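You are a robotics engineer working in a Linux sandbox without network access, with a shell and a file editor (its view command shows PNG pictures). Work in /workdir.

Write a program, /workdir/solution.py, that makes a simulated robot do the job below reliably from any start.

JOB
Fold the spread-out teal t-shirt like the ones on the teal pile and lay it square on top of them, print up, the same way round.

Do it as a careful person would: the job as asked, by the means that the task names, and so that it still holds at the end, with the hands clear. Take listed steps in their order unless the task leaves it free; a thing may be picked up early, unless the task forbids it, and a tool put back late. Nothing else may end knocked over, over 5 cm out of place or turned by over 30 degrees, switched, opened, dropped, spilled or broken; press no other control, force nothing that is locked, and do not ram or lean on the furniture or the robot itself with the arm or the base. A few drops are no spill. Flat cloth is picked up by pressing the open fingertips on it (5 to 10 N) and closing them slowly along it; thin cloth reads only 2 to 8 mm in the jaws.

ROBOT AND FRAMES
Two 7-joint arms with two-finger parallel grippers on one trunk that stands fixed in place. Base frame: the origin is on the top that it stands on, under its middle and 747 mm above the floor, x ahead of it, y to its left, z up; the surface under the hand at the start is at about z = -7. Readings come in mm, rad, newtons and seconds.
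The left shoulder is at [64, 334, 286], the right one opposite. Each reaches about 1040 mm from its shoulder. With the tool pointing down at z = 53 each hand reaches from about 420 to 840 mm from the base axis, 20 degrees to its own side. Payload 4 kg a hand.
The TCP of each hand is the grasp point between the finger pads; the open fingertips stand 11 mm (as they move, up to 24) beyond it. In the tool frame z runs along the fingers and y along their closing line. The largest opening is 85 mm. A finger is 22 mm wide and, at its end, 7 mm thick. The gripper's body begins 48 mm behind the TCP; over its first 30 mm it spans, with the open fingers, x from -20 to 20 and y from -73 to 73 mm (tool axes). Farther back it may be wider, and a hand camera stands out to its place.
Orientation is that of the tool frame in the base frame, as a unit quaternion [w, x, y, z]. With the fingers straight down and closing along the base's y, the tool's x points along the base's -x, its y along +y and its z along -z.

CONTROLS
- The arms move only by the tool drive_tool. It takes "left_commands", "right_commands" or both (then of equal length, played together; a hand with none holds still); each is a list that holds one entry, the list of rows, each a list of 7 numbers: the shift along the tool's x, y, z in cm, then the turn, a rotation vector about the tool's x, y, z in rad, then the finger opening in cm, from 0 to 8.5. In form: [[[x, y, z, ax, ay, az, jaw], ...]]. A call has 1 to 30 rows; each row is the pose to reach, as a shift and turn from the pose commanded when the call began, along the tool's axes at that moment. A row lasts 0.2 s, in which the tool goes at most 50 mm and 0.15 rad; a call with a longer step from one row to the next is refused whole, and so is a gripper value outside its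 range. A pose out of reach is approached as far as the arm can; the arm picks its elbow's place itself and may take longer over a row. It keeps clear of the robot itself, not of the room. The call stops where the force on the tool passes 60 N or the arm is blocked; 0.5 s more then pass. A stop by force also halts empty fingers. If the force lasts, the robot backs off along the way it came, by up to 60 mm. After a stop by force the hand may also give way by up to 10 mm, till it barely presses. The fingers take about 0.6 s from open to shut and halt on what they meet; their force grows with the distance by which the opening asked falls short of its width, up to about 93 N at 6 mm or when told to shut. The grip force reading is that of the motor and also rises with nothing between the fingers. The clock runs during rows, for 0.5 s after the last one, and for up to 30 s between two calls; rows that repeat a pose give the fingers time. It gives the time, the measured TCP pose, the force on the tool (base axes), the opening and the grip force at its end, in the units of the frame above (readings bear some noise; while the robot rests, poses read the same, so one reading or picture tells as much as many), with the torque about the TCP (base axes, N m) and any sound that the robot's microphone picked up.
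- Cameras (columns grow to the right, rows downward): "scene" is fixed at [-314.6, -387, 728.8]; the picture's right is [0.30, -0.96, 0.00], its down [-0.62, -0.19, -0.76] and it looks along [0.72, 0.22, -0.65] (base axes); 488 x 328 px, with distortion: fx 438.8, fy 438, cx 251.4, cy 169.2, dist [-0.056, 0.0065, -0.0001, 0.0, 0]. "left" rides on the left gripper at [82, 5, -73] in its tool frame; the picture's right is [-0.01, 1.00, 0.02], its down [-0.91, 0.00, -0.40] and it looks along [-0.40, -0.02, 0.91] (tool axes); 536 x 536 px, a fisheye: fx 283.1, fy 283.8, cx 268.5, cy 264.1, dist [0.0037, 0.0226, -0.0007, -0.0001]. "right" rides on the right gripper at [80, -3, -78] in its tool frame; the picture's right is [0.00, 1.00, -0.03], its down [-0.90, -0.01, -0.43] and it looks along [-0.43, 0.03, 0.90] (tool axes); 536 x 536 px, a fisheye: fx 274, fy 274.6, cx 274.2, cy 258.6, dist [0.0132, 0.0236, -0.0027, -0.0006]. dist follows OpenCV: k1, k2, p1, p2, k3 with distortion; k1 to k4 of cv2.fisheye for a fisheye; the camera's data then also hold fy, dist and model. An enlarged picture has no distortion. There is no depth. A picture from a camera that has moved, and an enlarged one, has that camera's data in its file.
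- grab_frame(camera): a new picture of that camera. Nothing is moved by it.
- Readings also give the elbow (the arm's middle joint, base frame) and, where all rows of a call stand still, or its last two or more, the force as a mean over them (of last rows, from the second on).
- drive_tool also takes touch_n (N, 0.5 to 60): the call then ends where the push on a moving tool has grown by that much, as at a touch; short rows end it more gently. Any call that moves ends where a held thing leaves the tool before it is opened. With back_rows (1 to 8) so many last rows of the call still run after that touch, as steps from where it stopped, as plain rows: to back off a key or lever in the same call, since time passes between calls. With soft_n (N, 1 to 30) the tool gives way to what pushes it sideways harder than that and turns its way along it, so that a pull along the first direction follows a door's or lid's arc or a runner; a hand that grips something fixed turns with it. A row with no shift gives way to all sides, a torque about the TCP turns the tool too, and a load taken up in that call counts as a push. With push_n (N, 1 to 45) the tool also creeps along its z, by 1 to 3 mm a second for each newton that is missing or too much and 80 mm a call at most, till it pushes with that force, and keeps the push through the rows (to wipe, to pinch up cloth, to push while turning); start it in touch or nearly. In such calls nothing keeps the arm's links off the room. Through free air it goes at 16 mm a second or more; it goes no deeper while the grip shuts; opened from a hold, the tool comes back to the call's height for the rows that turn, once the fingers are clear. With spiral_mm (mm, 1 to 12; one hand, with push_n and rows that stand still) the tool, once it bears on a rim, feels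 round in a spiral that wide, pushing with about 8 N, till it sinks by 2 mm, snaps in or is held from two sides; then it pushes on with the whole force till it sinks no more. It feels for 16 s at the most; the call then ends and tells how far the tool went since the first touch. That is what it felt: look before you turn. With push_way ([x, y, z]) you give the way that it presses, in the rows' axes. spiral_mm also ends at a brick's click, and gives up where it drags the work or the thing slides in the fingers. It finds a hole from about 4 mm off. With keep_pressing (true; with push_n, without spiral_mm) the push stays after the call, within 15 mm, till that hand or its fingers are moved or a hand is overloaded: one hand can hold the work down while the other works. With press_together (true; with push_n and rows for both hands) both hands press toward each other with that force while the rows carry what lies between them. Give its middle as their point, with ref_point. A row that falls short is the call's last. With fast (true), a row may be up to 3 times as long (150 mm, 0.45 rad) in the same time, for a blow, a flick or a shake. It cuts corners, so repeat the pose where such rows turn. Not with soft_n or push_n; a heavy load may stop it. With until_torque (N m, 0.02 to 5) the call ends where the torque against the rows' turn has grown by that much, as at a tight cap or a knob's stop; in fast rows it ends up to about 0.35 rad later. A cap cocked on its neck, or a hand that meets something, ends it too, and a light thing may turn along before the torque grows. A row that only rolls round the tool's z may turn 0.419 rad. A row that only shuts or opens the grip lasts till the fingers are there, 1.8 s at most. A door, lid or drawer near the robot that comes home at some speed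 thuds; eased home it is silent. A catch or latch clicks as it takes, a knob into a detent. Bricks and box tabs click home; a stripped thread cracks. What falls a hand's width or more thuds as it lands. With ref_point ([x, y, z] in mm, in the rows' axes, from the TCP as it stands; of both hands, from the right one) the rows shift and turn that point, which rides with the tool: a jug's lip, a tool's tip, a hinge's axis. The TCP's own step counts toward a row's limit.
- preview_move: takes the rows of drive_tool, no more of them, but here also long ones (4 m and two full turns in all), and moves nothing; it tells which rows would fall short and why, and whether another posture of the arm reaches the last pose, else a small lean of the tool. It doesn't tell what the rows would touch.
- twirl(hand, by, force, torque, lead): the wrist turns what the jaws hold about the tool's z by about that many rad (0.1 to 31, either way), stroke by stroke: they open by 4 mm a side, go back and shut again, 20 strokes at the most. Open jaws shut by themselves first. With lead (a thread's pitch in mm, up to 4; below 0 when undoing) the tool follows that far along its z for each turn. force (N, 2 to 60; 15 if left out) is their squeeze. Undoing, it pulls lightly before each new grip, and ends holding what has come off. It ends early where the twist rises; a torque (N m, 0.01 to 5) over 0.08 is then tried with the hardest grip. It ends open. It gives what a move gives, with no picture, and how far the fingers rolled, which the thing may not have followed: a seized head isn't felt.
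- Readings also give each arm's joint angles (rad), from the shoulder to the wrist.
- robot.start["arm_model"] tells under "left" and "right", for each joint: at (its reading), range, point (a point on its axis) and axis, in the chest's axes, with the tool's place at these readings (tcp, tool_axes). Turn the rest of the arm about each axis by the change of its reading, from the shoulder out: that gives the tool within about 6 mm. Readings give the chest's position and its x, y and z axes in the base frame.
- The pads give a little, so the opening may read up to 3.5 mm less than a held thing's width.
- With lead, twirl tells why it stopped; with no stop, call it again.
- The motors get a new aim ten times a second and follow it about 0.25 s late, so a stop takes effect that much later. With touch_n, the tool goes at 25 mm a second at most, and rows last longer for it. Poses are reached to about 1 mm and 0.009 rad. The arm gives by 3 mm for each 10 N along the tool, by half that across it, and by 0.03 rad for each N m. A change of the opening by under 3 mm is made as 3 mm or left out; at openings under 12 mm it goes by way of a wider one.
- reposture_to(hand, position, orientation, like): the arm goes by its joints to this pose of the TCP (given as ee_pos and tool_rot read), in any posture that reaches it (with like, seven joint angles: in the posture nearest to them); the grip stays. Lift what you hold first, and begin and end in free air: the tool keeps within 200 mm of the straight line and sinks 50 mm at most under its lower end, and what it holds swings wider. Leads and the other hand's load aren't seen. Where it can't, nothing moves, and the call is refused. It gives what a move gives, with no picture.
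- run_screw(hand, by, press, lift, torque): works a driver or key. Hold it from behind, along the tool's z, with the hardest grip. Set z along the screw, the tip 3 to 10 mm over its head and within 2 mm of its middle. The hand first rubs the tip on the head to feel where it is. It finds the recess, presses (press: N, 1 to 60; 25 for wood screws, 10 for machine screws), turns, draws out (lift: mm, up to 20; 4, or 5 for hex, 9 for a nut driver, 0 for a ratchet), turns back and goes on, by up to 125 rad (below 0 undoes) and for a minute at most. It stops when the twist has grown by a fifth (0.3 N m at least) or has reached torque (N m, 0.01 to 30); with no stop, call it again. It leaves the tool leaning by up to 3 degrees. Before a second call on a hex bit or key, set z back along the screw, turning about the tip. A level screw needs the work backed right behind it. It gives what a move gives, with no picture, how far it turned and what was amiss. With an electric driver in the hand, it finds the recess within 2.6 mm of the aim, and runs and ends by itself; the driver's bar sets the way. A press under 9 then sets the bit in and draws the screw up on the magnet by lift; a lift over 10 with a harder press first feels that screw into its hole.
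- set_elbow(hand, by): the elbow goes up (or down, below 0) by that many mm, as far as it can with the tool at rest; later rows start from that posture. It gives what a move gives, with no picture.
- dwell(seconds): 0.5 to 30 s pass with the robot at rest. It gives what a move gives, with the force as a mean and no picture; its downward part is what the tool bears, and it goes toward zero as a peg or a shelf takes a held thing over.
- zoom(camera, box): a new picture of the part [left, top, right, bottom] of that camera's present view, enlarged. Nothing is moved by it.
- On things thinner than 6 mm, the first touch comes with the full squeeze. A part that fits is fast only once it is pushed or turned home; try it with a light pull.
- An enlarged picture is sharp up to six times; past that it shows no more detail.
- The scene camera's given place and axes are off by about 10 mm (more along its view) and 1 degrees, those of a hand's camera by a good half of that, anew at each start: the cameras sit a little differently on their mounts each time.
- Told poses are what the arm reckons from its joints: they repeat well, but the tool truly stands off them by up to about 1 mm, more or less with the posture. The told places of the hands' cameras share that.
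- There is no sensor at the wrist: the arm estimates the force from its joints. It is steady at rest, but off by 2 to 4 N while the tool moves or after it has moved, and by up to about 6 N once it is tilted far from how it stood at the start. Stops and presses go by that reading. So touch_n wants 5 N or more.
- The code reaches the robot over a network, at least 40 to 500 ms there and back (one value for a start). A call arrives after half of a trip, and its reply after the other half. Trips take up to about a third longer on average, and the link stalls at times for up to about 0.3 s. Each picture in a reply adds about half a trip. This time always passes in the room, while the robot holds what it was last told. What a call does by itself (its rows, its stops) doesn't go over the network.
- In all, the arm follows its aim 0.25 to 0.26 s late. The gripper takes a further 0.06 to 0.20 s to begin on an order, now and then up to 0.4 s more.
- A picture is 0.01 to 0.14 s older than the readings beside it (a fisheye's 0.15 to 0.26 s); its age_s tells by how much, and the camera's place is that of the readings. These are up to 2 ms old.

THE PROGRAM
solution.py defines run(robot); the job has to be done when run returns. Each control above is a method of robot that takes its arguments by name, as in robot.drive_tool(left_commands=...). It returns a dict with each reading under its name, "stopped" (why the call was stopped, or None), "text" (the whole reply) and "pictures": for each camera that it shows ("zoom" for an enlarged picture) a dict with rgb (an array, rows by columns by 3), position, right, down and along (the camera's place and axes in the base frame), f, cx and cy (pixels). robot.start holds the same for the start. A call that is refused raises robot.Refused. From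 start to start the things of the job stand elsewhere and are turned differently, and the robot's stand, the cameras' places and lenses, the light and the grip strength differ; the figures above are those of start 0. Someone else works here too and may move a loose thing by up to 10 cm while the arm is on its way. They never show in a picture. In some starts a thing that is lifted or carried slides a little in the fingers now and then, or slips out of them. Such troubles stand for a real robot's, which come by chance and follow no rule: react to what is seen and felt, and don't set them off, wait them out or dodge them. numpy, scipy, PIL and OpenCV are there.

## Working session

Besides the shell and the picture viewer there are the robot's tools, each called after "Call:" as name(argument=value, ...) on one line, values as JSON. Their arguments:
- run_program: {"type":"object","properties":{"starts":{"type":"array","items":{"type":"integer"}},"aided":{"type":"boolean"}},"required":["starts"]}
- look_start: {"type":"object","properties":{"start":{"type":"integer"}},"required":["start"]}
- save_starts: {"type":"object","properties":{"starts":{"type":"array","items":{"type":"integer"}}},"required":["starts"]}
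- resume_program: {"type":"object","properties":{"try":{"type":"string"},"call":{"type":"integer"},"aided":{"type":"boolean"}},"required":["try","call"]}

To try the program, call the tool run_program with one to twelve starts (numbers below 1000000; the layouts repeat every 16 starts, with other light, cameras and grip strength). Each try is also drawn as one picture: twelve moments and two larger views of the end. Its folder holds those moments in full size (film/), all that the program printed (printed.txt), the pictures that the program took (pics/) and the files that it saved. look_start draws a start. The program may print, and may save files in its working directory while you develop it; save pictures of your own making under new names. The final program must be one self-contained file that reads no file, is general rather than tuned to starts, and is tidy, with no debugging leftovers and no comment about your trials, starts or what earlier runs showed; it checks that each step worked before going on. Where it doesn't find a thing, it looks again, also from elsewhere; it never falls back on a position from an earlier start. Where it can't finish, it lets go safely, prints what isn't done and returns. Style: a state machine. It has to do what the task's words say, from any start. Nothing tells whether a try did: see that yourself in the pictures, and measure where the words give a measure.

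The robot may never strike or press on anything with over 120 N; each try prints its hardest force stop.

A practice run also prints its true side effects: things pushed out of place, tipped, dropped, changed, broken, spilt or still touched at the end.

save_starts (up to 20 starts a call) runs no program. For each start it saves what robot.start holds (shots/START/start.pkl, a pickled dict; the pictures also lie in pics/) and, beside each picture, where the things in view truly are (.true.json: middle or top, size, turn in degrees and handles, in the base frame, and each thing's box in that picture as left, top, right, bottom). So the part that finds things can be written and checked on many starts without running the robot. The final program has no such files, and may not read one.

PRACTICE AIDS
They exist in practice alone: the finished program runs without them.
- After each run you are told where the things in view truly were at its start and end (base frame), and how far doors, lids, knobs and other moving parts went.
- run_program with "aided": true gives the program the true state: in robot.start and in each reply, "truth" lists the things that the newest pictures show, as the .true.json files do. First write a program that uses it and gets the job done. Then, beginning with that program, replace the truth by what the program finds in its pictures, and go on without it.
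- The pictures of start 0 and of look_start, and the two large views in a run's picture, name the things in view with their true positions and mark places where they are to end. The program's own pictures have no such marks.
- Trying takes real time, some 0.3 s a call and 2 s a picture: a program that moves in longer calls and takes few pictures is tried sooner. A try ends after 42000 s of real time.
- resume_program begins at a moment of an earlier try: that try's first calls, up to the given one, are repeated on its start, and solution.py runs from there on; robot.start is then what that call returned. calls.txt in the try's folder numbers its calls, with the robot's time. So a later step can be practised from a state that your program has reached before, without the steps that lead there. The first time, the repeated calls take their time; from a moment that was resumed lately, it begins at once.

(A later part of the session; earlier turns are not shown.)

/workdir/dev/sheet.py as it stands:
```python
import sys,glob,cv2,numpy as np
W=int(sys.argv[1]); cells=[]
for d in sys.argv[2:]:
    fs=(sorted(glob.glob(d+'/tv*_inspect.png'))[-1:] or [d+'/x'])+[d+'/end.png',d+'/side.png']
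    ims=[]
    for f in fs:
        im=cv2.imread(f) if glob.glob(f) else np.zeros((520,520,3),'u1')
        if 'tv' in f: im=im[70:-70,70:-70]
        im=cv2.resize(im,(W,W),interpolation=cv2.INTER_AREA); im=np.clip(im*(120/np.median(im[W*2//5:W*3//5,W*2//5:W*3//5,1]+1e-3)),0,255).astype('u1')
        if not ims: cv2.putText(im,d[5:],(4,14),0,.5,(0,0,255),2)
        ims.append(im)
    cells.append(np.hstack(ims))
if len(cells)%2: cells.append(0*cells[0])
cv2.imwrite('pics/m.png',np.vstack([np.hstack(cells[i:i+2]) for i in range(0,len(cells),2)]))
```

Call:
run_program(starts=[28,36,42,41,46,45,34,32,33,38,18,24], aided=true)

```text
start 28: the program ran to its end; ended at 185 s after 89 calls; force stops 0; side effects: none; picture: runs/019_start28/film.png
truly, at the start (base frame, mm): teal t-shirt middle [276.0, -145.0, -4.0], its own corners (two of the hem, then the upper outer ends) [[64.0, -224.0, -4.0], [289.0, -371.0, -2.0], [499.0, -187.0, -3.0], [149.0, 42.0, -3.0]], the middle of its top edge [364.0, -11.0, -4.0], 100% lying open; folded teal t-shirt middle [414.0, -492.0, 24.0], turned -55.0 degrees; folded teal t-shirt middle [417.0, -501.0, 4.0], turned -57.0 degrees; spray bottle middle [728.0, -321.0, 129.0], turned 85.0 degrees
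truly, at the end (base frame, mm): teal t-shirt middle [411.0, -489.0, 50.0], its own corners (two of the hem, then the upper outer ends) [[451.0, -405.0, 36.0], [468.0, -505.0, 39.0], [435.0, -488.0, 39.0], [463.0, -453.0, 45.0]], the middle of its top edge [482.0, -433.0, 34.0], 29% lying open; folded teal t-shirt middle [414.0, -492.0, 24.0], turned -55.0 degrees; folded teal t-shirt middle [417.0, -501.0, 4.0], turned -57.0 degrees; spray bottle middle [728.0, -321.0, 129.0], turned 85.0 degrees
The shirt lies folded on the pile.
FAILED TypeError("unhashable type: 'numpy.ndarray'")

start 36: the program ran to its end; ended at 287 s after 102 calls; force stops 0; side effects: none; picture: runs/019_start36/film.png
truly, at the start (base frame, mm): teal t-shirt middle [238.0, -142.0, 1.0], its own corners (two of the hem, then the upper outer ends) [[123.0, 52.0, 0.0], [18.0, -196.0, 3.0], [238.0, -369.0, 1.0], [400.0, 17.0, 1.0]], the middle of its top edge [387.0, -205.0, 0.0], 100% lying open; large beaker middle [371.0, -687.0, 47.0], turned 26.0 degrees
truly, at the end (base frame, mm): teal t-shirt middle [99.0, -517.0, 53.0], its own corners (two of the hem, then the upper outer ends) [[182.0, -494.0, 44.0], [145.0, -587.0, 43.0], [137.0, -489.0, 59.0], [130.0, -539.0, 43.0]], the middle of its top edge [194.0, -526.0, 40.0], 30% lying open; folded teal t-shirt middle [113.0, -521.0, 28.0], turned -100.0 degrees; folded teal t-shirt middle [108.0, -530.0, 8.0], turned -102.0 degrees; large beaker middle [371.0, -687.0, 47.0], turned 26.0 degrees
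The shirt lies folded on the pile.
FAILED TypeError("unhashable type: 'numpy.ndarray'")

start 42: the program ran to its end; ended at 224 s after 87 calls; force stops 0; side effects: none; picture: runs/019_start42/film.png
truly, at the start (base frame, mm): teal t-shirt middle [294.0, 199.0, -3.0], its own corners (two of the hem, then the upper outer ends) [[156.0, 378.0, -3.0], [83.0, 119.0, -1.0], [322.0, -26.0, -2.0], [435.0, 376.0, -2.0]], the middle of its top edge [449.0, 155.0, -3.0], 100% lying open; folded teal t-shirt middle [100.0, -168.0, 25.0], turned -102.0 degrees; folded teal t-shirt middle [95.0, -176.0, 5.0], turned -105.0 degrees
truly, at the end (base frame, mm): teal t-shirt middle [98.0, -169.0, 50.0], its own corners (two of the hem, then the upper outer ends) [[156.0, -154.0, 44.0], [173.0, -227.0, 41.0], [158.0, -167.0, 48.0], [137.0, -210.0, 61.0]], the middle of its top edge [178.0, -190.0, 40.0], 28% lying open; folded teal t-shirt middle [100.0, -168.0, 25.0], turned -102.0 degrees; folded teal t-shirt middle [95.0, -176.0, 5.0], turned -105.0 degrees
The shirt lies folded on the pile.
FAILED TypeError("unhashable type: 'numpy.ndarray'")

start 41: the program ran to its end; ended at 195 s after 90 calls; force stops 0; side effects: none; picture: runs/019_start41/film.png
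truly, at the start (base frame, mm): teal t-shirt middle [230.0, -115.0, -6.0], its own corners (two of the hem, then the upper outer ends) [[8.0, -158.0, -6.0], [206.0, -340.0, -4.0], [443.0, -192.0, -5.0], [135.0, 91.0, -5.0]], the middle of its top edge [339.0, 4.0, -6.0], 100% lying open; folded teal t-shirt middle [334.0, -471.0, 22.0], turned -54.0 degrees; folded teal t-shirt middle [337.0, -480.0, 2.0], turned -57.0 degrees; kitchen roll middle [652.0, -316.0, 107.0], turned 41.0 degrees
truly, at the end (base frame, mm): teal t-shirt middle [331.0, -473.0, 48.0], its own corners (two of the hem, then the upper outer ends) [[384.0, -420.0, 39.0], [394.0, -443.0, 40.0], [320.0, -418.0, 51.0], [396.0, -484.0, 52.0]], the middle of its top edge [398.0, -420.0, 34.0], 24% lying open; folded teal t-shirt middle [334.0, -471.0, 22.0], turned -54.0 degrees; folded teal t-shirt middle [337.0, -480.0, 2.0], turned -57.0 degrees; kitchen roll middle [652.0, -316.0, 107.0], turned 41.0 degrees
The shirt lies folded on the pile.
FAILED TypeError("unhashable type: 'numpy.ndarray'")

start 46: the program ran to its end; ended at 210 s after 91 calls; force stops 0; side effects: none; picture: runs/019_start46/film.png
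truly, at the start (base frame, mm): teal t-shirt middle [225.0, -115.0, -6.0], its own corners (two of the hem, then the upper outer ends) [[5.0, -169.0, -7.0], [212.0, -341.0, -4.0], [441.0, -181.0, -6.0], [120.0, 86.0, -6.0]], the middle of its top edge [327.0, 9.0, -7.0], 100% lying open; folded teal t-shirt middle [390.0, -467.0, 21.0], turned -56.0 degrees; folded teal t-shirt middle [393.0, -476.0, 1.0], turned -59.0 degrees
truly, at the end (base frame, mm): teal t-shirt middle [384.0, -469.0, 45.0], its own corners (two of the hem, then the upper outer ends) [[443.0, -419.0, 38.0], [445.0, -456.0, 45.0], [375.0, -408.0, 43.0], [446.0, -495.0, 48.0]], the middle of its top edge [455.0, -412.0, 31.0], 24% lying open; folded teal t-shirt middle [387.0, -469.0, 21.0], turned -56.0 degrees; folded teal t-shirt middle [390.0, -478.0, 1.0], turned -58.0 degrees
The shirt lies folded on the pile.
FAILED TypeError("unhashable type: 'numpy.ndarray'")

start 45: the program ran to its end; ended at 215 s after 89 calls; force stops 0; side effects: none; picture: runs/019_start45/film.png
truly, at the start (base frame, mm): teal t-shirt middle [296.0, -75.0, -5.0], its own corners (two of the hem, then the upper outer ends) [[91.0, 21.0, -5.0], [144.0, -243.0, -3.0], [423.0, -263.0, -4.0], [341.0, 147.0, -4.0]], the middle of its top edge [454.0, -44.0, -5.0], 100% lying open; spray bottle middle [606.0, -508.0, 128.0], turned 168.0 degrees; folded teal t-shirt middle [242.0, -472.0, 23.0], turned -84.0 degrees; folded teal t-shirt middle [239.0, -481.0, 3.0], turned -87.0 degrees
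truly, at the end (base frame, mm): teal t-shirt middle [232.0, -473.0, 48.0], its own corners (two of the hem, then the upper outer ends) [[299.0, -448.0, 38.0], [300.0, -498.0, 45.0], [261.0, -424.0, 49.0], [290.0, -510.0, 45.0]], the middle of its top edge [319.0, -460.0, 35.0], 26% lying open; folded teal t-shirt middle [242.0, -472.0, 23.0], turned -84.0 degrees; folded teal t-shirt middle [239.0, -481.0, 3.0], turned -87.0 degrees; spray bottle middle [606.0, -508.0, 128.0], turned 168.0 degrees
The shirt lies folded on the pile.
FAILED TypeError("unhashable type: 'numpy.ndarray'")

start 34: the program ran to its end; ended at 198 s after 88 calls; force stops 0; side effects: none; picture: runs/019_start34/film.png
truly, at the start (base frame, mm): teal t-shirt middle [253.0, -138.0, 2.0], its own corners (two of the hem, then the upper outer ends) [[100.0, 29.0, 2.0], [48.0, -235.0, 4.0], [298.0, -361.0, 2.0], [379.0, 50.0, 2.0]], the middle of its top edge [411.0, -170.0, 1.0], 100% lying open; folded teal t-shirt middle [204.0, -536.0, 30.0], turned -84.0 degrees; folded teal t-shirt middle [202.0, -545.0, 9.0], turned -86.0 degrees; large beaker middle [286.0, 265.0, 48.0], turned -61.0 degrees
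truly, at the end (base frame, mm): teal t-shirt middle [192.0, -534.0, 56.0], its own corners (two of the hem, then the upper outer ends) [[262.0, -510.0, 49.0], [252.0, -539.0, 54.0], [224.0, -481.0, 58.0], [234.0, -571.0, 49.0]], the middle of its top edge [280.0, -519.0, 41.0], 26% lying open; folded teal t-shirt middle [204.0, -536.0, 30.0], turned -84.0 degrees; folded teal t-shirt middle [202.0, -545.0, 9.0], turned -86.0 degrees
The shirt lies folded on the pile.
FAILED TypeError("unhashable type: 'numpy.ndarray'")

start 32: the program ran to its end; ended at 208 s after 89 calls; force stops 0; side effects: none; picture: runs/019_start32/film.png
truly, at the start (base frame, mm): teal t-shirt middle [250.0, -95.0, -4.0], its own corners (two of the hem, then the upper outer ends) [[103.0, 78.0, -5.0], [42.0, -184.0, -2.0], [288.0, -318.0, -4.0], [383.0, 89.0, -4.0]], the middle of its top edge [407.0, -131.0, -5.0], 100% lying open; folded teal t-shirt middle [221.0, -523.0, 23.0], turned -83.0 degrees; folded teal t-shirt middle [219.0, -533.0, 3.0], turned -85.0 degrees
truly, at the end (base frame, mm): teal t-shirt middle [207.0, -525.0, 49.0], its own corners (two of the hem, then the upper outer ends) [[269.0, -500.0, 40.0], [277.0, -541.0, 45.0], [230.0, -478.0, 50.0], [258.0, -568.0, 48.0]], the middle of its top edge [299.0, -505.0, 35.0], 26% lying open; folded teal t-shirt middle [220.0, -523.0, 23.0], turned -82.0 degrees; folded teal t-shirt middle [219.0, -533.0, 3.0], turned -85.0 degrees
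The shirt lies folded on the pile.
FAILED TypeError("unhashable type: 'numpy.ndarray'")

start 33: the program ran to its end; ended at 177 s after 91 calls; force stops 0; side effects: none; picture: runs/019_start33/film.png
truly, at the start (base frame, mm): teal t-shirt middle [274.0, -96.0, -5.0], its own corners (two of the hem, then the upper outer ends) [[58.0, -164.0, -6.0], [276.0, -322.0, -3.0], [495.0, -148.0, -5.0], [157.0, 98.0, -5.0]], the middle of its top edge [369.0, 34.0, -6.0], 100% lying open; folded teal t-shirt middle [384.0, -491.0, 22.0], turned -58.0 degrees; folded teal t-shirt middle [386.0, -501.0, 2.0], turned -61.0 degrees
truly, at the end (base frame, mm): teal t-shirt middle [378.0, -496.0, 48.0], its own corners (two of the hem, then the upper outer ends) [[425.0, -445.0, 45.0], [445.0, -476.0, 37.0], [378.0, -433.0, 47.0], [421.0, -504.0, 46.0]], the middle of its top edge [457.0, -447.0, 34.0], 26% lying open; folded teal t-shirt middle [384.0, -491.0, 22.0], turned -58.0 degrees; folded teal t-shirt middle [386.0, -501.0, 2.0], turned -61.0 degrees; pigment bottle middle [497.0, -756.0, 44.0], turned -65.0 degrees
The shirt lies folded on the pile.
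FAILED TypeError("unhashable type: 'numpy.ndarray'")

start 38: the program ran to its end; ended at 215 s after 93 calls; force stops 0; side effects: none; picture: runs/019_start38/film.png
truly, at the start (base frame, mm): teal t-shirt middle [274.0, -159.0, 0.0], its own corners (two of the hem, then the upper outer ends) [[60.0, -85.0, 0.0], [141.0, -342.0, 2.0], [421.0, -331.0, 1.0], [295.0, 67.0, 1.0]], the middle of its top edge [428.0, -110.0, 0.0], 100% lying open; spray bottle middle [591.0, -521.0, 133.0], turned -153.0 degrees; large beaker middle [518.0, -667.0, 47.0], turned 110.0 degrees; folded teal t-shirt middle [225.0, -512.0, 28.0], turned -83.0 degrees; folded teal t-shirt middle [223.0, -522.0, 8.0], turned -86.0 degrees
truly, at the end (base frame, mm): teal t-shirt middle [222.0, -512.0, 51.0], its own corners (two of the hem, then the upper outer ends) [[290.0, -474.0, 46.0], [297.0, -545.0, 43.0], [254.0, -463.0, 55.0], [292.0, -529.0, 43.0]], the middle of its top edge [306.0, -500.0, 40.0], 27% lying open; folded teal t-shirt middle [225.0, -512.0, 28.0], turned -83.0 degrees; folded teal t-shirt middle [223.0, -522.0, 8.0], turned -86.0 degrees; spray bottle middle [591.0, -521.0, 133.0], turned -153.0 degrees
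The shirt lies folded on the pile.
FAILED TypeError("unhashable type: 'numpy.ndarray'")

start 18: the program ran to its end; ended at 209 s after 91 calls; force stops 0; side effects: none; picture: runs/019_start18/film.png
truly, at the start (base frame, mm): teal t-shirt middle [253.0, -138.0, 2.0], its own corners (two of the hem, then the upper outer ends) [[100.0, 29.0, 2.0], [48.0, -235.0, 4.0], [298.0, -360.0, 2.0], [379.0, 50.0, 2.0]], the middle of its top edge [411.0, -170.0, 1.0], 100% lying open; folded teal t-shirt middle [204.0, -535.0, 30.0], turned -84.0 degrees; folded teal t-shirt middle [202.0, -545.0, 9.0], turned -86.0 degrees; large beaker middle [286.0, 265.0, 48.0], turned -61.0 degrees
truly, at the end (base frame, mm): teal t-shirt middle [194.0, -534.0, 55.0], its own corners (two of the hem, then the upper outer ends) [[263.0, -504.0, 47.0], [257.0, -563.0, 52.0], [225.0, -488.0, 57.0], [248.0, -570.0, 51.0]], the middle of its top edge [283.0, -519.0, 41.0], 26% lying open; folded teal t-shirt middle [204.0, -535.0, 30.0], turned -84.0 degrees; folded teal t-shirt middle [202.0, -545.0, 9.0], turned -86.0 degrees
The shirt lies folded on the pile.
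FAILED TypeError("unhashable type: 'numpy.ndarray'")

start 24: the program ran to its end; ended at 197 s after 87 calls; force stops 0; side effects: none; picture: runs/019_start24/film.png
truly, at the start (base frame, mm): teal t-shirt middle [273.0, -147.0, 2.0], its own corners (two of the hem, then the upper outer ends) [[51.0, -101.0, 2.0], [164.0, -345.0, 4.0], [440.0, -300.0, 3.0], [265.0, 80.0, 3.0]], the middle of its top edge [419.0, -80.0, 1.0], 100% lying open; folded teal t-shirt middle [276.0, -506.0, 30.0], turned -75.0 degrees; folded teal t-shirt middle [275.0, -515.0, 10.0], turned -78.0 degrees; spray bottle middle [531.0, -727.0, 135.0], turned -129.0 degrees
truly, at the end (base frame, mm): teal t-shirt middle [271.0, -501.0, 57.0], its own corners (two of the hem, then the upper outer ends) [[320.0, -452.0, 43.0], [315.0, -491.0, 45.0], [327.0, -467.0, 50.0], [318.0, -509.0, 48.0]], the middle of its top edge [362.0, -486.0, 41.0], 28% lying open; folded teal t-shirt middle [276.0, -506.0, 30.0], turned -75.0 degrees; folded teal t-shirt middle [275.0, -515.0, 10.0], turned -78.0 degrees; large beaker middle [198.0, -820.0, 48.0], turned 117.0 degrees
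The shirt lies folded on the pile.
FAILED TypeError("unhashable type: 'numpy.ndarray'")
```

```bash
cd /workdir && python3 dev/st.py runs/019_start* | head -150 && python3 dev/sheet.py 250 runs/019_start*
```

```text
start18 14 50.0 4 0.12 0 0 18 L [67 64 64] R [61 64 68] pitch 0.0 0.0 w 5.1/6.4 F 5.5/5.7
      [-94 -79] [94 85] flame [-14 0] 3 dz 35 hem [63 25 6][50 -33 14] slv [26 45][39 -38] neck [79 8 1] mid [-10 2 17] top 43
      [-96 -80] [95 87] flame [-14 2] 2 dz 29 hem [62 25 7][50 -33 12] slv [26 45][40 -39] neck [80 8 1] mid [-10 2 15] top 41
start24 14 50.0 4 0.12 0 0 18 L [75 73 74] R [56 68 67] pitch 0.0 0.0 w 4.8/2.8 F 7.0/6.9
      [-85 -77] [94 82] flame [-10 -7] -1 dz 49 hem [56 40 4][42 4 6] slv [57 25][40 -14] neck [87 -3 1] mid [-3 7 20] top 48
      [-92 -80] [99 88] flame [-11 -7] 3 dz 34 hem [56 41 3][42 4 5] slv [59 24][40 -14] neck [88 -3 1] mid [-4 6 17] top 45
start28 14 44.0 4 0.17 0 0 18 L [56 64 71] R [81 92 79] pitch 0.0 0.0 w 2.4/4.5 F 7.7/3.9
      [-77 -76] [85 85] flame [-16 6] 1 dz 51 hem [79 50 2][37 -42 5] slv [20 -8][60 4] neck [88 9 1] mid [0 5 18] top 44
      [-82 -81] [95 94] flame [-16 6] 2 dz 31 hem [80 50 2][37 -42 5] slv [19 -9][63 4] neck [90 9 0] mid [-1 4 16] top 39
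start32 14 50.0 4 0.12 0 0 18 L [62 63 66] R [67 68 70] pitch 0.0 0.0 w 6.1/6.8 F 5.0/5.5
      [-97 -78] [94 78] flame [-15 1] 1 dz 32 hem [52 16 8][56 -25 13] slv [16 43][31 -51] neck [80 6 2] mid [-12 0 17] top 45
      [-100 -79] [94 80] flame [-14 1] 2 dz 31 hem [52 16 7][54 -26 12] slv [16 43][31 -50] neck [81 7 2] mid [-13 0 16] top 44
start33 14 50.0 4 0.12 0 0 18 L [61 65 68] R [65 65 68] pitch 0.0 0.0 w 4.9/4.3 F 5.5/6.0
      [-88 -75] [88 76] flame [-12 -2] -1 dz 33 hem [55 16 20][60 -20 6] slv [26 52][24 -31] neck [82 -1 2] mid [-7 -2 17] top 41
      [-92 -76] [91 77] flame [-11 -1] -2 dz 28 hem [59 17 13][60 -20 5] slv [26 52][24 -31] neck [85 -1 2] mid [-8 -1 16] top 38
start34 14 44.0 4 0.17 0 0 18 L [70 65 63] R [62 66 71] pitch 0.0 0.0 w 6.8/7.8 F 5.8/7.5
      [-92 -79] [89 78] flame [-16 0] 5 dz 38 hem [60 19 11][47 -9 17] slv [26 53][26 -38] neck [76 9 1] mid [-12 2 17] top 39
      [-95 -79] [91 81] flame [-16 2] 3 dz 33 hem [60 20 9][47 -8 14] slv [26 53][26 -38] neck [77 9 1] mid [-12 3 16] top 37
start36 14 44.0 4 0.17 0 0 18 L [70 73 76] R [75 78 75] pitch 0.0 -0.14 w 5.8/5.1 F 6.3/5.9
      [-91 -95] [93 88] flame [-15 5] 0 dz 33 hem [63 39 6][43 -59 5] slv [18 36][20 -15] neck [80 8 2] mid [-14 2 16] top 47
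      [-96 -92] [99 92] flame [-13 7] 4 dz 31 hem [63 39 6][43 -59 5] slv [18 36][20 -15] neck [81 9 2] mid [-14 2 15] top 49
start38 14 50.0 4 0.12 0 0 18 L [61 63 66] R [68 72 68] pitch 0.0 0.0 w 4.3/5.2 F 8.0/7.8
      [-87 -78] [92 92] flame [-15 1] 1 dz 30 hem [69 30 8][67 -42 5] slv [35 46][65 -24] neck [81 2 2] mid [-3 0 14] top 36
      [-93 -80] [93 94] flame [-15 1] 1 dz 24 hem [69 30 8][67 -42 5] slv [35 45][64 -25] neck [82 2 2] mid [-3 0 13] top 34
start41 14 44.0 4 0.17 0 0 18 L [71 64 62] R [56 61 65] pitch 0.0 0.0 w 5.2/7.2 F 6.3/6.2
      [-82 -76] [89 77] flame [-13 2] 3 dz 34 hem [69 12 7][65 -10 12] slv [20 51][43 -47] neck [77 4 2] mid [-4 0 17] top 38
      [-85 -76] [91 78] flame [-13 2] 2 dz 32 hem [70 12 7][65 -13 8] slv [20 51][43 -47] neck [82 4 2] mid [-4 0 16] top 38
start42 14 50.0 4 0.12 0 0 18 L [64 67 71] R [72 71 73] pitch 0.0 0.25 w 6.4/5.2 F 4.1/5.4
      [-84 -86] [97 86] flame [-14 -2] 1 dz 33 hem [47 24 10][83 -40 6] slv [54 15][45 -32] neck [77 -5 5] mid [-3 -2 17] top 39
      [-87 -88] [98 87] flame [-14 -2] 0 dz 28 hem [52 25 9][84 -43 6] slv [57 13][45 -33] neck [81 -5 5] mid [-2 -1 15] top 35
start45 14 44.0 4 0.17 0 0 18 L [66 64 64] R [62 64 67] pitch 0.0 -0.03 w 4.4/6.5 F 7.0/7.2
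      [-93 -78] [90 83] flame [-16 2] 0 dz 31 hem [59 18 7][53 -31 14] slv [24 46][44 -43] neck [76 4 2] mid [-10 0 16] top 42
      [-96 -75] [91 83] flame [-15 1] 3 dz 28 hem [59 18 5][55 -32 12] slv [24 46][44 -43] neck [78 4 2] mid [-10 0 15] top 40
start46 14 50.0 4 0.12 0 0 18 L [68 63 61] R [58 63 68] pitch 0.0 0.0 w 5.2/3.5 F 7.9/6.5
      [-85 -76] [90 76] flame [-13 6] 6 dz 39 hem [74 11 7][55 -22 17] slv [24 57][34 -55] neck [87 10 1] mid [-2 2 15] top 38
      [-91 -78] [95 80] flame [-14 6] 1 dz 29 hem [74 10 7][55 -22 14] slv [24 57][34 -55] neck [88 9 0] mid [-2 2 14] top 35
```

```bash
cd /workdir && cat src/a_head.py src/b_vision.py
```

```text
"""Fold the spread-out teal t-shirt and lay it on the teal pile.

The shirt stays print up throughout. For each fold both hands pinch the fold
line, lift it until the cloth hangs, and lay it down so that the loose part
trails underneath: first the two sides, then the lower half, which is laid
straight onto the pile.

Lengths are in mm and angles in rad, in the base frame. A hand's pose is
[x, y, z, heading, pitch, tilt]: the place of its fingertips, the direction of
its camera side, and how far its body leans that way and to the left of it. On
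a garment, s runs from the hem to the collar and t to the left of that.
"""
from contextlib import suppress
from dataclasses import dataclass
from enum import Enum, auto
from itertools import product

import cv2
import numpy as np
from scipy.optimize import least_squares
from scipy.spatial import ConvexHull
from scipy.spatial.transform import Rotation

HANDS = ("left", "right")
UP = np.array([0.0, 0.0, 1.0])
TIP = 23.0              # nearly shut fingertips beyond the TCP
OPEN = 85.0
ROW_TIME = 0.2
MAX_ROWS = 30
PRESS_N = 7.0
EMPTY_JAWS = 0.8        # a smaller opening holds no cloth
RELEASE_JAWS = 24.0
SIDE_JAWS = 26.0        # the width of cloth that a pinch gathers for a side fold
FIRST_FOLD_INSETS = np.array([14.0, 13.0])      # fold line within the pile's width, at hem and shoulder
SECOND_FOLD_INSETS = np.array([16.0, 12.0])
MAX_STICK_OUT = 15.0
MAX_MISMATCH = 25.0
MAX_FOLDS = 3           # tries at one side
MAX_SETBACKS = 7
LOOK_HEIGHT = 340.0
PILE_LOOK_HEIGHT = 250.0
FARTHEST = 520.0        # garments that both arms can work on lie no farther ahead
HOVER = 90.0            # height from which the hands come down to the cloth
TALL_THINGS = 290.0     # other things on the table end below this
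LOW_MARGIN = 110.0      # below that, how far the arms may stray beyond the cloth
HIGH_MARGIN = 95.0      # and anywhere, beyond the cloth and their own bases
WORK_GAPS = (10.0, 18.0, 30.0)  # clearances to try within the robot while it holds cloth
ROUTE_GAP = 40.0        # and while it doesn't

# Half the outline (s, t) of a t-shirt from hem to neck; it is scaled to the one in view.
HALF_SHIRT = np.array([(0, 136), (211, 137), (192, 175), (266, 221), (326, 115),
                       (353, 57), (363, 47), (351, 28), (349, 0)], float)
SHIRT = np.vstack([HALF_SHIRT, HALF_SHIRT[-2::-1] * [1, -1]])
SHIRT_LENGTH = SHIRT[:, 0].max()
FLAME_S = 243.0         # the flame of the printed candle


class Trouble(Exception):
    """A step can't go on as planned."""


# ---------------------------------------------------------------- geometry

def wrap(angle):
    return (angle + np.pi) % (2 * np.pi) - np.pi


def unit(angle):
    return np.array([np.cos(angle), np.sin(angle)])


def bearing(vector):
    return np.arctan2(vector[..., 1], vector[..., 0])


def norm(vectors):
    return np.linalg.norm(vectors, axis=-1)


def excess(values):
    return np.maximum(values, 0.0)


@dataclass
class Frame:
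    """A garment's own (s, t) coordinates on the table."""
    origin: np.ndarray
    heading: float

    @property
    def axes(self):
        return np.array([unit(self.heading), unit(self.heading + np.pi / 2)])

    def to_base(self, st):
        return self.origin + np.asarray(st, float) @ self.axes

    def to_local(self, xy):
        return (np.asarray(xy, float) - self.origin) @ self.axes.T


def hand_pose(place, z, heading, lean=(0, 0)):
    """A pose whose lean is given as a level vector in the base frame."""
    return np.r_[place, z, heading, Frame(np.zeros(2), heading).to_local(lean)]


def tool_frames(poses):
    """TCP positions and tool axes (as columns) of hand poses."""
    poses = np.atleast_2d(poses)
    axes = Rotation.from_euler("ZXY", poses[:, [3, 5, 4]] * [1, -1, 1]).as_matrix() * [1, -1, -1]
    return poses[:, :3] - TIP * axes[:, :, 2], axes


def pose_of(tcp, quaternion):
    axes = Rotation.from_quat(np.roll(quaternion, -1)).as_matrix()
    heading, tilt, pitch = Rotation.from_matrix(axes * [1, -1, -1]).as_euler("ZXY")
    return np.r_[tcp + TIP * axes[:, 2], heading, pitch, -tilt]


def drawn_back(poses, distance):
    """The poses moved back along their own fingers."""
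    poses = np.array(poses)
    poses[:, :3] -= distance * tool_frames(poses)[1][:, :, 2]
    return poses


def carried_along(poses, old, new):
    """The poses moved with a frame."""
    poses = np.array(poses)
    poses[..., :2] = new.to_base(old.to_local(poses[..., :2]))
    poses[..., 3] += wrap(new.heading - old.heading)
    return poses


# ---------------------------------------------------------------- seeing

def camera_frame(picture, error):
    """A camera's place and axes (as rows), corrected by a shift and a turn in its own axes."""
    axes = np.array([picture["right"], picture["down"], picture["along"]], float)
    return picture["position"] + error[:3] @ axes, Rotation.from_rotvec(error[3:]).as_matrix() @ axes


def pixels_of(picture, rays):
    """Columns and rows of rays given in camera axes, and which of them are in the picture."""
    off_axis = norm(rays[..., :2]) + 1e-9
    angle = np.arctan2(off_axis, rays[..., 2])
    if picture["model"] == "fisheye":
        radius, terms = angle, picture["dist"]
    else:
        radius, terms = np.tan(np.minimum(angle, 1.0)), picture["dist"][:2]
    radius = radius * (1 + sum(k * radius ** (2 * n + 2) for n, k in enumerate(terms)))
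    columns = picture["cx"] + picture["f"] * radius * rays[..., 0] / off_axis
    rows = picture["cy"] + picture["fy"] * radius * rays[..., 1] / off_axis
    height, width = picture["rgb"].shape[:2]
    seen = (angle < 1.02) & (columns > 1) & (columns < width - 2) & (rows > 1) & (rows < height - 2)
    return columns.astype(np.float32), rows.astype(np.float32), seen


def signed_distance(points, polygon):
    """Distance of points from a closed polygon, signed by the side of the nearest edge."""
    edges = np.roll(polygon, -1, axis=0) - polygon
    offsets = points[:, None] - polygon
    share = np.clip((offsets * edges).sum(2) / (edges ** 2).sum(1), 0, 1)
    offsets = offsets - share[..., None] * edges
    nearest = norm(offsets).argmin(1)
    offset, edge = offsets[np.arange(len(points)), nearest], edges[nearest]
    return norm(offset) * np.sign(edge[:, 0] * offset[:, 1] - edge[:, 1] * offset[:, 0])


@dataclass
class Patch:
    """A connected piece of teal cloth."""
    outline: np.ndarray
    area: float
    whole: bool
    flame: Frame | None     # at the print's flame, heading for the collar

    @property
    def middle(self):
        return np.array(cv2.minEnclosingCircle(self.outline.astype(np.float32))[0])

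    @property
    def is_long(self):
        """Whether it is longer than a shirt that is folded in half."""
        return 2 * norm(self.outline - self.middle).max() > 0.83 * SHIRT_LENGTH


class TopView:
    """A picture redrawn as a map of one level plane."""

    def __init__(self, picture, error, middle, height, radius=330.0, step=1.5):
        self.picture, self.height, self.step = picture, height, step
        ticks = np.arange(-radius, radius, step)
        self.xy = np.dstack(np.meshgrid(middle[0] + ticks, middle[1] + ticks))
        self.place, self.axes = camera_frame(picture, error)
        columns, rows, self.seen = pixels_of(picture, self.rays(self.xy))
        rgb = cv2.GaussianBlur(picture["rgb"].astype(np.float32), (0, 0), 0.8)
        self.rgb = cv2.remap(rgb, columns, rows, cv2.INTER_LINEAR)
        red, green, blue = cv2.split(self.rgb)
        cool = np.minimum(green, blue)
        tealness = (cool - red) / (cool + red + 12)
        self.teal = self.seen & (tealness > 0.12)
        self.warm = self.seen & (tealness < -0.06)
        self.yellow = self.warm & (green > 0.62 * red) & (green > 1.25 * blue)

    def rays(self, xy):
        """Rays, in camera axes, to points of the plane."""
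        return (xy - self.place[:2]) @ self.axes[:, :2].T + (self.height - self.place[2]) * self.axes[:, 2]

    def grown(self, mask, by):
        """A mask grown by a distance, or shrunk where that is negative."""
        size = 2 * round(abs(by) / self.step) + 1
        disc = cv2.getStructuringElement(cv2.MORPH_ELLIPSE, (size, size))
        return (cv2.dilate if by > 0 else cv2.erode)(mask.astype(np.uint8), disc) > 0

    def filled(self, outline):
        corners = np.round((outline - self.xy[0, 0]) / self.step).astype(np.int32)
        return cv2.fillPoly(np.zeros(self.teal.shape, np.uint8), [corners], 1) > 0

    def flames(self):
        """The printed candle flames: yellow spots amid teal, each above its warm-coloured candle."""
        count, labels, stats, _ = cv2.connectedComponentsWithStats(self.yellow.astype(np.uint8))
        found = []
        for label in range(1, count):
            if not 50 < stats[label, cv2.CC_STAT_AREA] * self.step ** 2 < 700:
                continue
            spot = labels == label
            middle = self.xy[spot].mean(0)
            distance = norm(self.xy - middle)
            candle = self.warm & (distance > 18) & (distance < 42)
            ring = self.grown(spot, 8) & ~self.grown(spot, 4)
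            if self.teal[ring].mean() < 0.6 or candle.sum() * self.step ** 2 < 250:
                continue
            flame = Frame(middle, bearing(middle - self.xy[candle].mean(0)))
            long, wide = flame.to_local(self.xy[spot]).std(0)
            if wide < min(long, 6.5):
                found.append(flame)
        return found

    def patches(self):
        """The pieces of teal cloth in view, largest first."""
        cloth = self.grown(self.grown(self.teal, -3), 4.5)
        rim = self.grown(np.pad(~self.seen[1:-1, 1:-1], 1, constant_values=True), 3)
        flames, found = self.flames(), []
        for contour in cv2.findContours(cloth.astype(np.uint8), cv2.RETR_EXTERNAL, cv2.CHAIN_APPROX_NONE)[0]:
            area = cv2.contourArea(contour) * self.step ** 2
            if area < 2500:
                continue
            columns, rows = contour[:, 0].T
            outline = self.xy[rows, columns]
            hull = cv2.convexHull(outline.astype(np.float32))
            own = [f for f in flames if cv2.pointPolygonTest(hull, tuple(f.origin), False) > 0]
            found.append(Patch(outline, area, not rim[rows, columns].any(), own[0] if own else None))
        return sorted(found, key=lambda patch: -patch.area)

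    def garments(self):
        """The patches that show the print."""
        return [patch for patch in self.patches() if patch.flame and patch.area > 12000]

    def shirt(self):
        for patch in self.garments():
            if patch.is_long:
                return patch
        raise Trouble("the shirt is not in view")

    def flame_near(self, spot):
        flames = [flame for flame in self.flames() if norm(flame.origin - spot) < 160]
        return min(flames, key=lambda flame: norm(flame.origin - spot), default=None)

    def differs_from(self, outline):
        """Whether cloth shows outside this outline, or bare table inside it."""
        inside = self.filled(outline)
        outer = self.grown(inside, 32) & ~self.grown(inside, 16)
        inner = self.grown(inside, -14) & ~self.grown(inside, -30)
        steep = norm(self.xy - self.place[:2]) < 2.2 * (self.place[2] - self.height)
        bright = self.rgb[..., 0] > 1.5 * np.median(self.rgb[self.teal, 0]) if self.teal.any() else True
        wrong = steep & ((outer & self.teal) | (inner & self.warm & bright))
        return wrong.sum() * self.step ** 2 > 500


def calibrate(sightings, height):
    """The camera's mounting error and the cloth's height, from several views of the flat shirt."""
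    rays = [view.rays(patch.outline[::6]) for view, patch in sightings]
    flame = sightings[0][1].flame
    spread = np.r_[[5.0] * 3, [0.008] * 3, 8.0, 200.0, 200.0, 1.0, 0.2, 0.2]

    def residuals(guess):
        values = guess * spread
        frame = Frame(flame.origin + values[7:9], flame.heading + values[9])
        misses = [4 * guess]
        for (view, _), own in zip(sightings, rays):
            place, axes = camera_frame(view.picture, values[:6])
            ways = own @ axes
            points = place[:2] + ways[:, :2] * (height + values[6] - place[2]) / ways[:, 2:]
            misses.append(signed_distance(frame.to_local(points) / (1 + values[10:]) + [FLAME_S, 0], SHIRT))
        return np.concatenate(misses)

    fit = least_squares(residuals, np.zeros(len(spread)), loss="soft_l1", f_scale=3.0, max_nfev=25)
    values = fit.x * spread
    misfit = max(np.percentile(abs(fit.fun[len(spread):]), 75), abs(fit.x[:7]).max())
    return values[:6], height + values[6], 1 + values[10:], misfit


class Shirt:
    """How the shirt lies: its frame (at the middle of the hem) and how far it reaches to each side."""

    STATIONS = np.arange(20.0, 321.0, 20.0)

    def __init__(self, patch, scale):
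        self.patch, self.scale = patch, scale
        self.stations = self.STATIONS * scale[0]
        self.frame = Frame(patch.flame.to_base([-FLAME_S * scale[0], 0]), patch.flame.heading)
        for _ in range(3):
            self.align()
        along, across = self.frame.to_local(patch.outline).T
        self.collar = along.max()
        self.hem = np.median(along[(abs(across) < 50) & (along < along.min() + 60)])

    def align(self):
        """Fit the frame to the print, the collar, the hem and any side that lies open."""
        along, across = self.frame.to_local(self.patch.outline).T
        use = abs(across) < 52 * self.scale[1]
        for side in (1, -1):
            if self.lies_open(side):
                use |= side * across > 0
        hem = self.patch.outline[use & (along < along.min() + 25) & (abs(across) < 120)][::3]
        rest = self.patch.outline[use & (along > along.min() + 25)][::3]

        def residuals(guess):
            frame = Frame(guess[:2], guess[2])
            level = frame.to_local(hem)[:, 0]
            return np.r_[signed_distance(frame.to_local(rest), SHIRT * self.scale),
                         0.5 * (level - level.sum() / max(len(level), 1)),
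                         np.full(15, frame.to_local(self.patch.flame.origin)[1])]

        fit = least_squares(residuals, np.r_[self.frame.origin, self.frame.heading],
                            x_scale=[1, 1, 0.005], loss="soft_l1", f_scale=3.0, max_nfev=15)
        self.frame = Frame(fit.x[:2], fit.x[2])

    def reach(self, side):
        """The cloth's extent from the centre line at each station."""
        along, across = self.frame.to_local(self.patch.outline).T
        return np.array([(side * across[abs(along - s) < 5]).max(initial=0) for s in self.stations])

    def lies_open(self, side):
        reach = self.reach(side) / self.scale[1]
        return np.median(reach[:8]) > 110 and reach.max() > 185


@dataclass
class Pile:
    frame: Frame            # at its middle, heading for the collar
    size: np.ndarray        # length and width
    outline: np.ndarray     # in its own frame
    flame: Frame            # in its own frame
    top: float

    @property
    def surroundings(self):
        return self.frame.to_base(1.6 * self.outline)

    def frame_with(self, flame):
        """Its frame, going by where its flame is seen."""
        frame = Frame(flame.origin, self.frame.heading + wrap(flame.heading - self.flame.heading - self.frame.heading))
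        return Frame(frame.to_base(-self.flame.origin), frame.heading)


def measure_pile(patch, flame, top):
    """Square a frame to a pile's print and the two sides of its outline."""
    frame = Frame(patch.middle, flame.heading)
    along, across = frame.to_local(patch.outline).T
    sides = [(abs(along) < 0.6 * along.max()) & (k * across > 0) for k in (1, -1)]
    frame.heading += 0.4 * np.mean([np.polyfit(along[side], across[side], 1)[0] for side in sides])
    low, high = np.percentile(frame.to_local(patch.outline), [1, 99], axis=0)
    frame.origin = frame.to_base((low + high) / 2)
    flame = Frame(frame.to_local(flame.origin), flame.heading - frame.heading)
    return Pile(frame, high - low, frame.to_local(patch.outline), flame, top)


def crossing(views, points):
    """The place nearest to the views' lines of sight through points of their planes."""
    across = []
    for view, point in zip(views, points):
        way = np.r_[point, view.height] - view.place
        across.append(np.eye(3) - np.outer(way, way) / (way @ way))
    return np.linalg.solve(sum(across), sum(a @ view.place for a, view in zip(across, views)))
```

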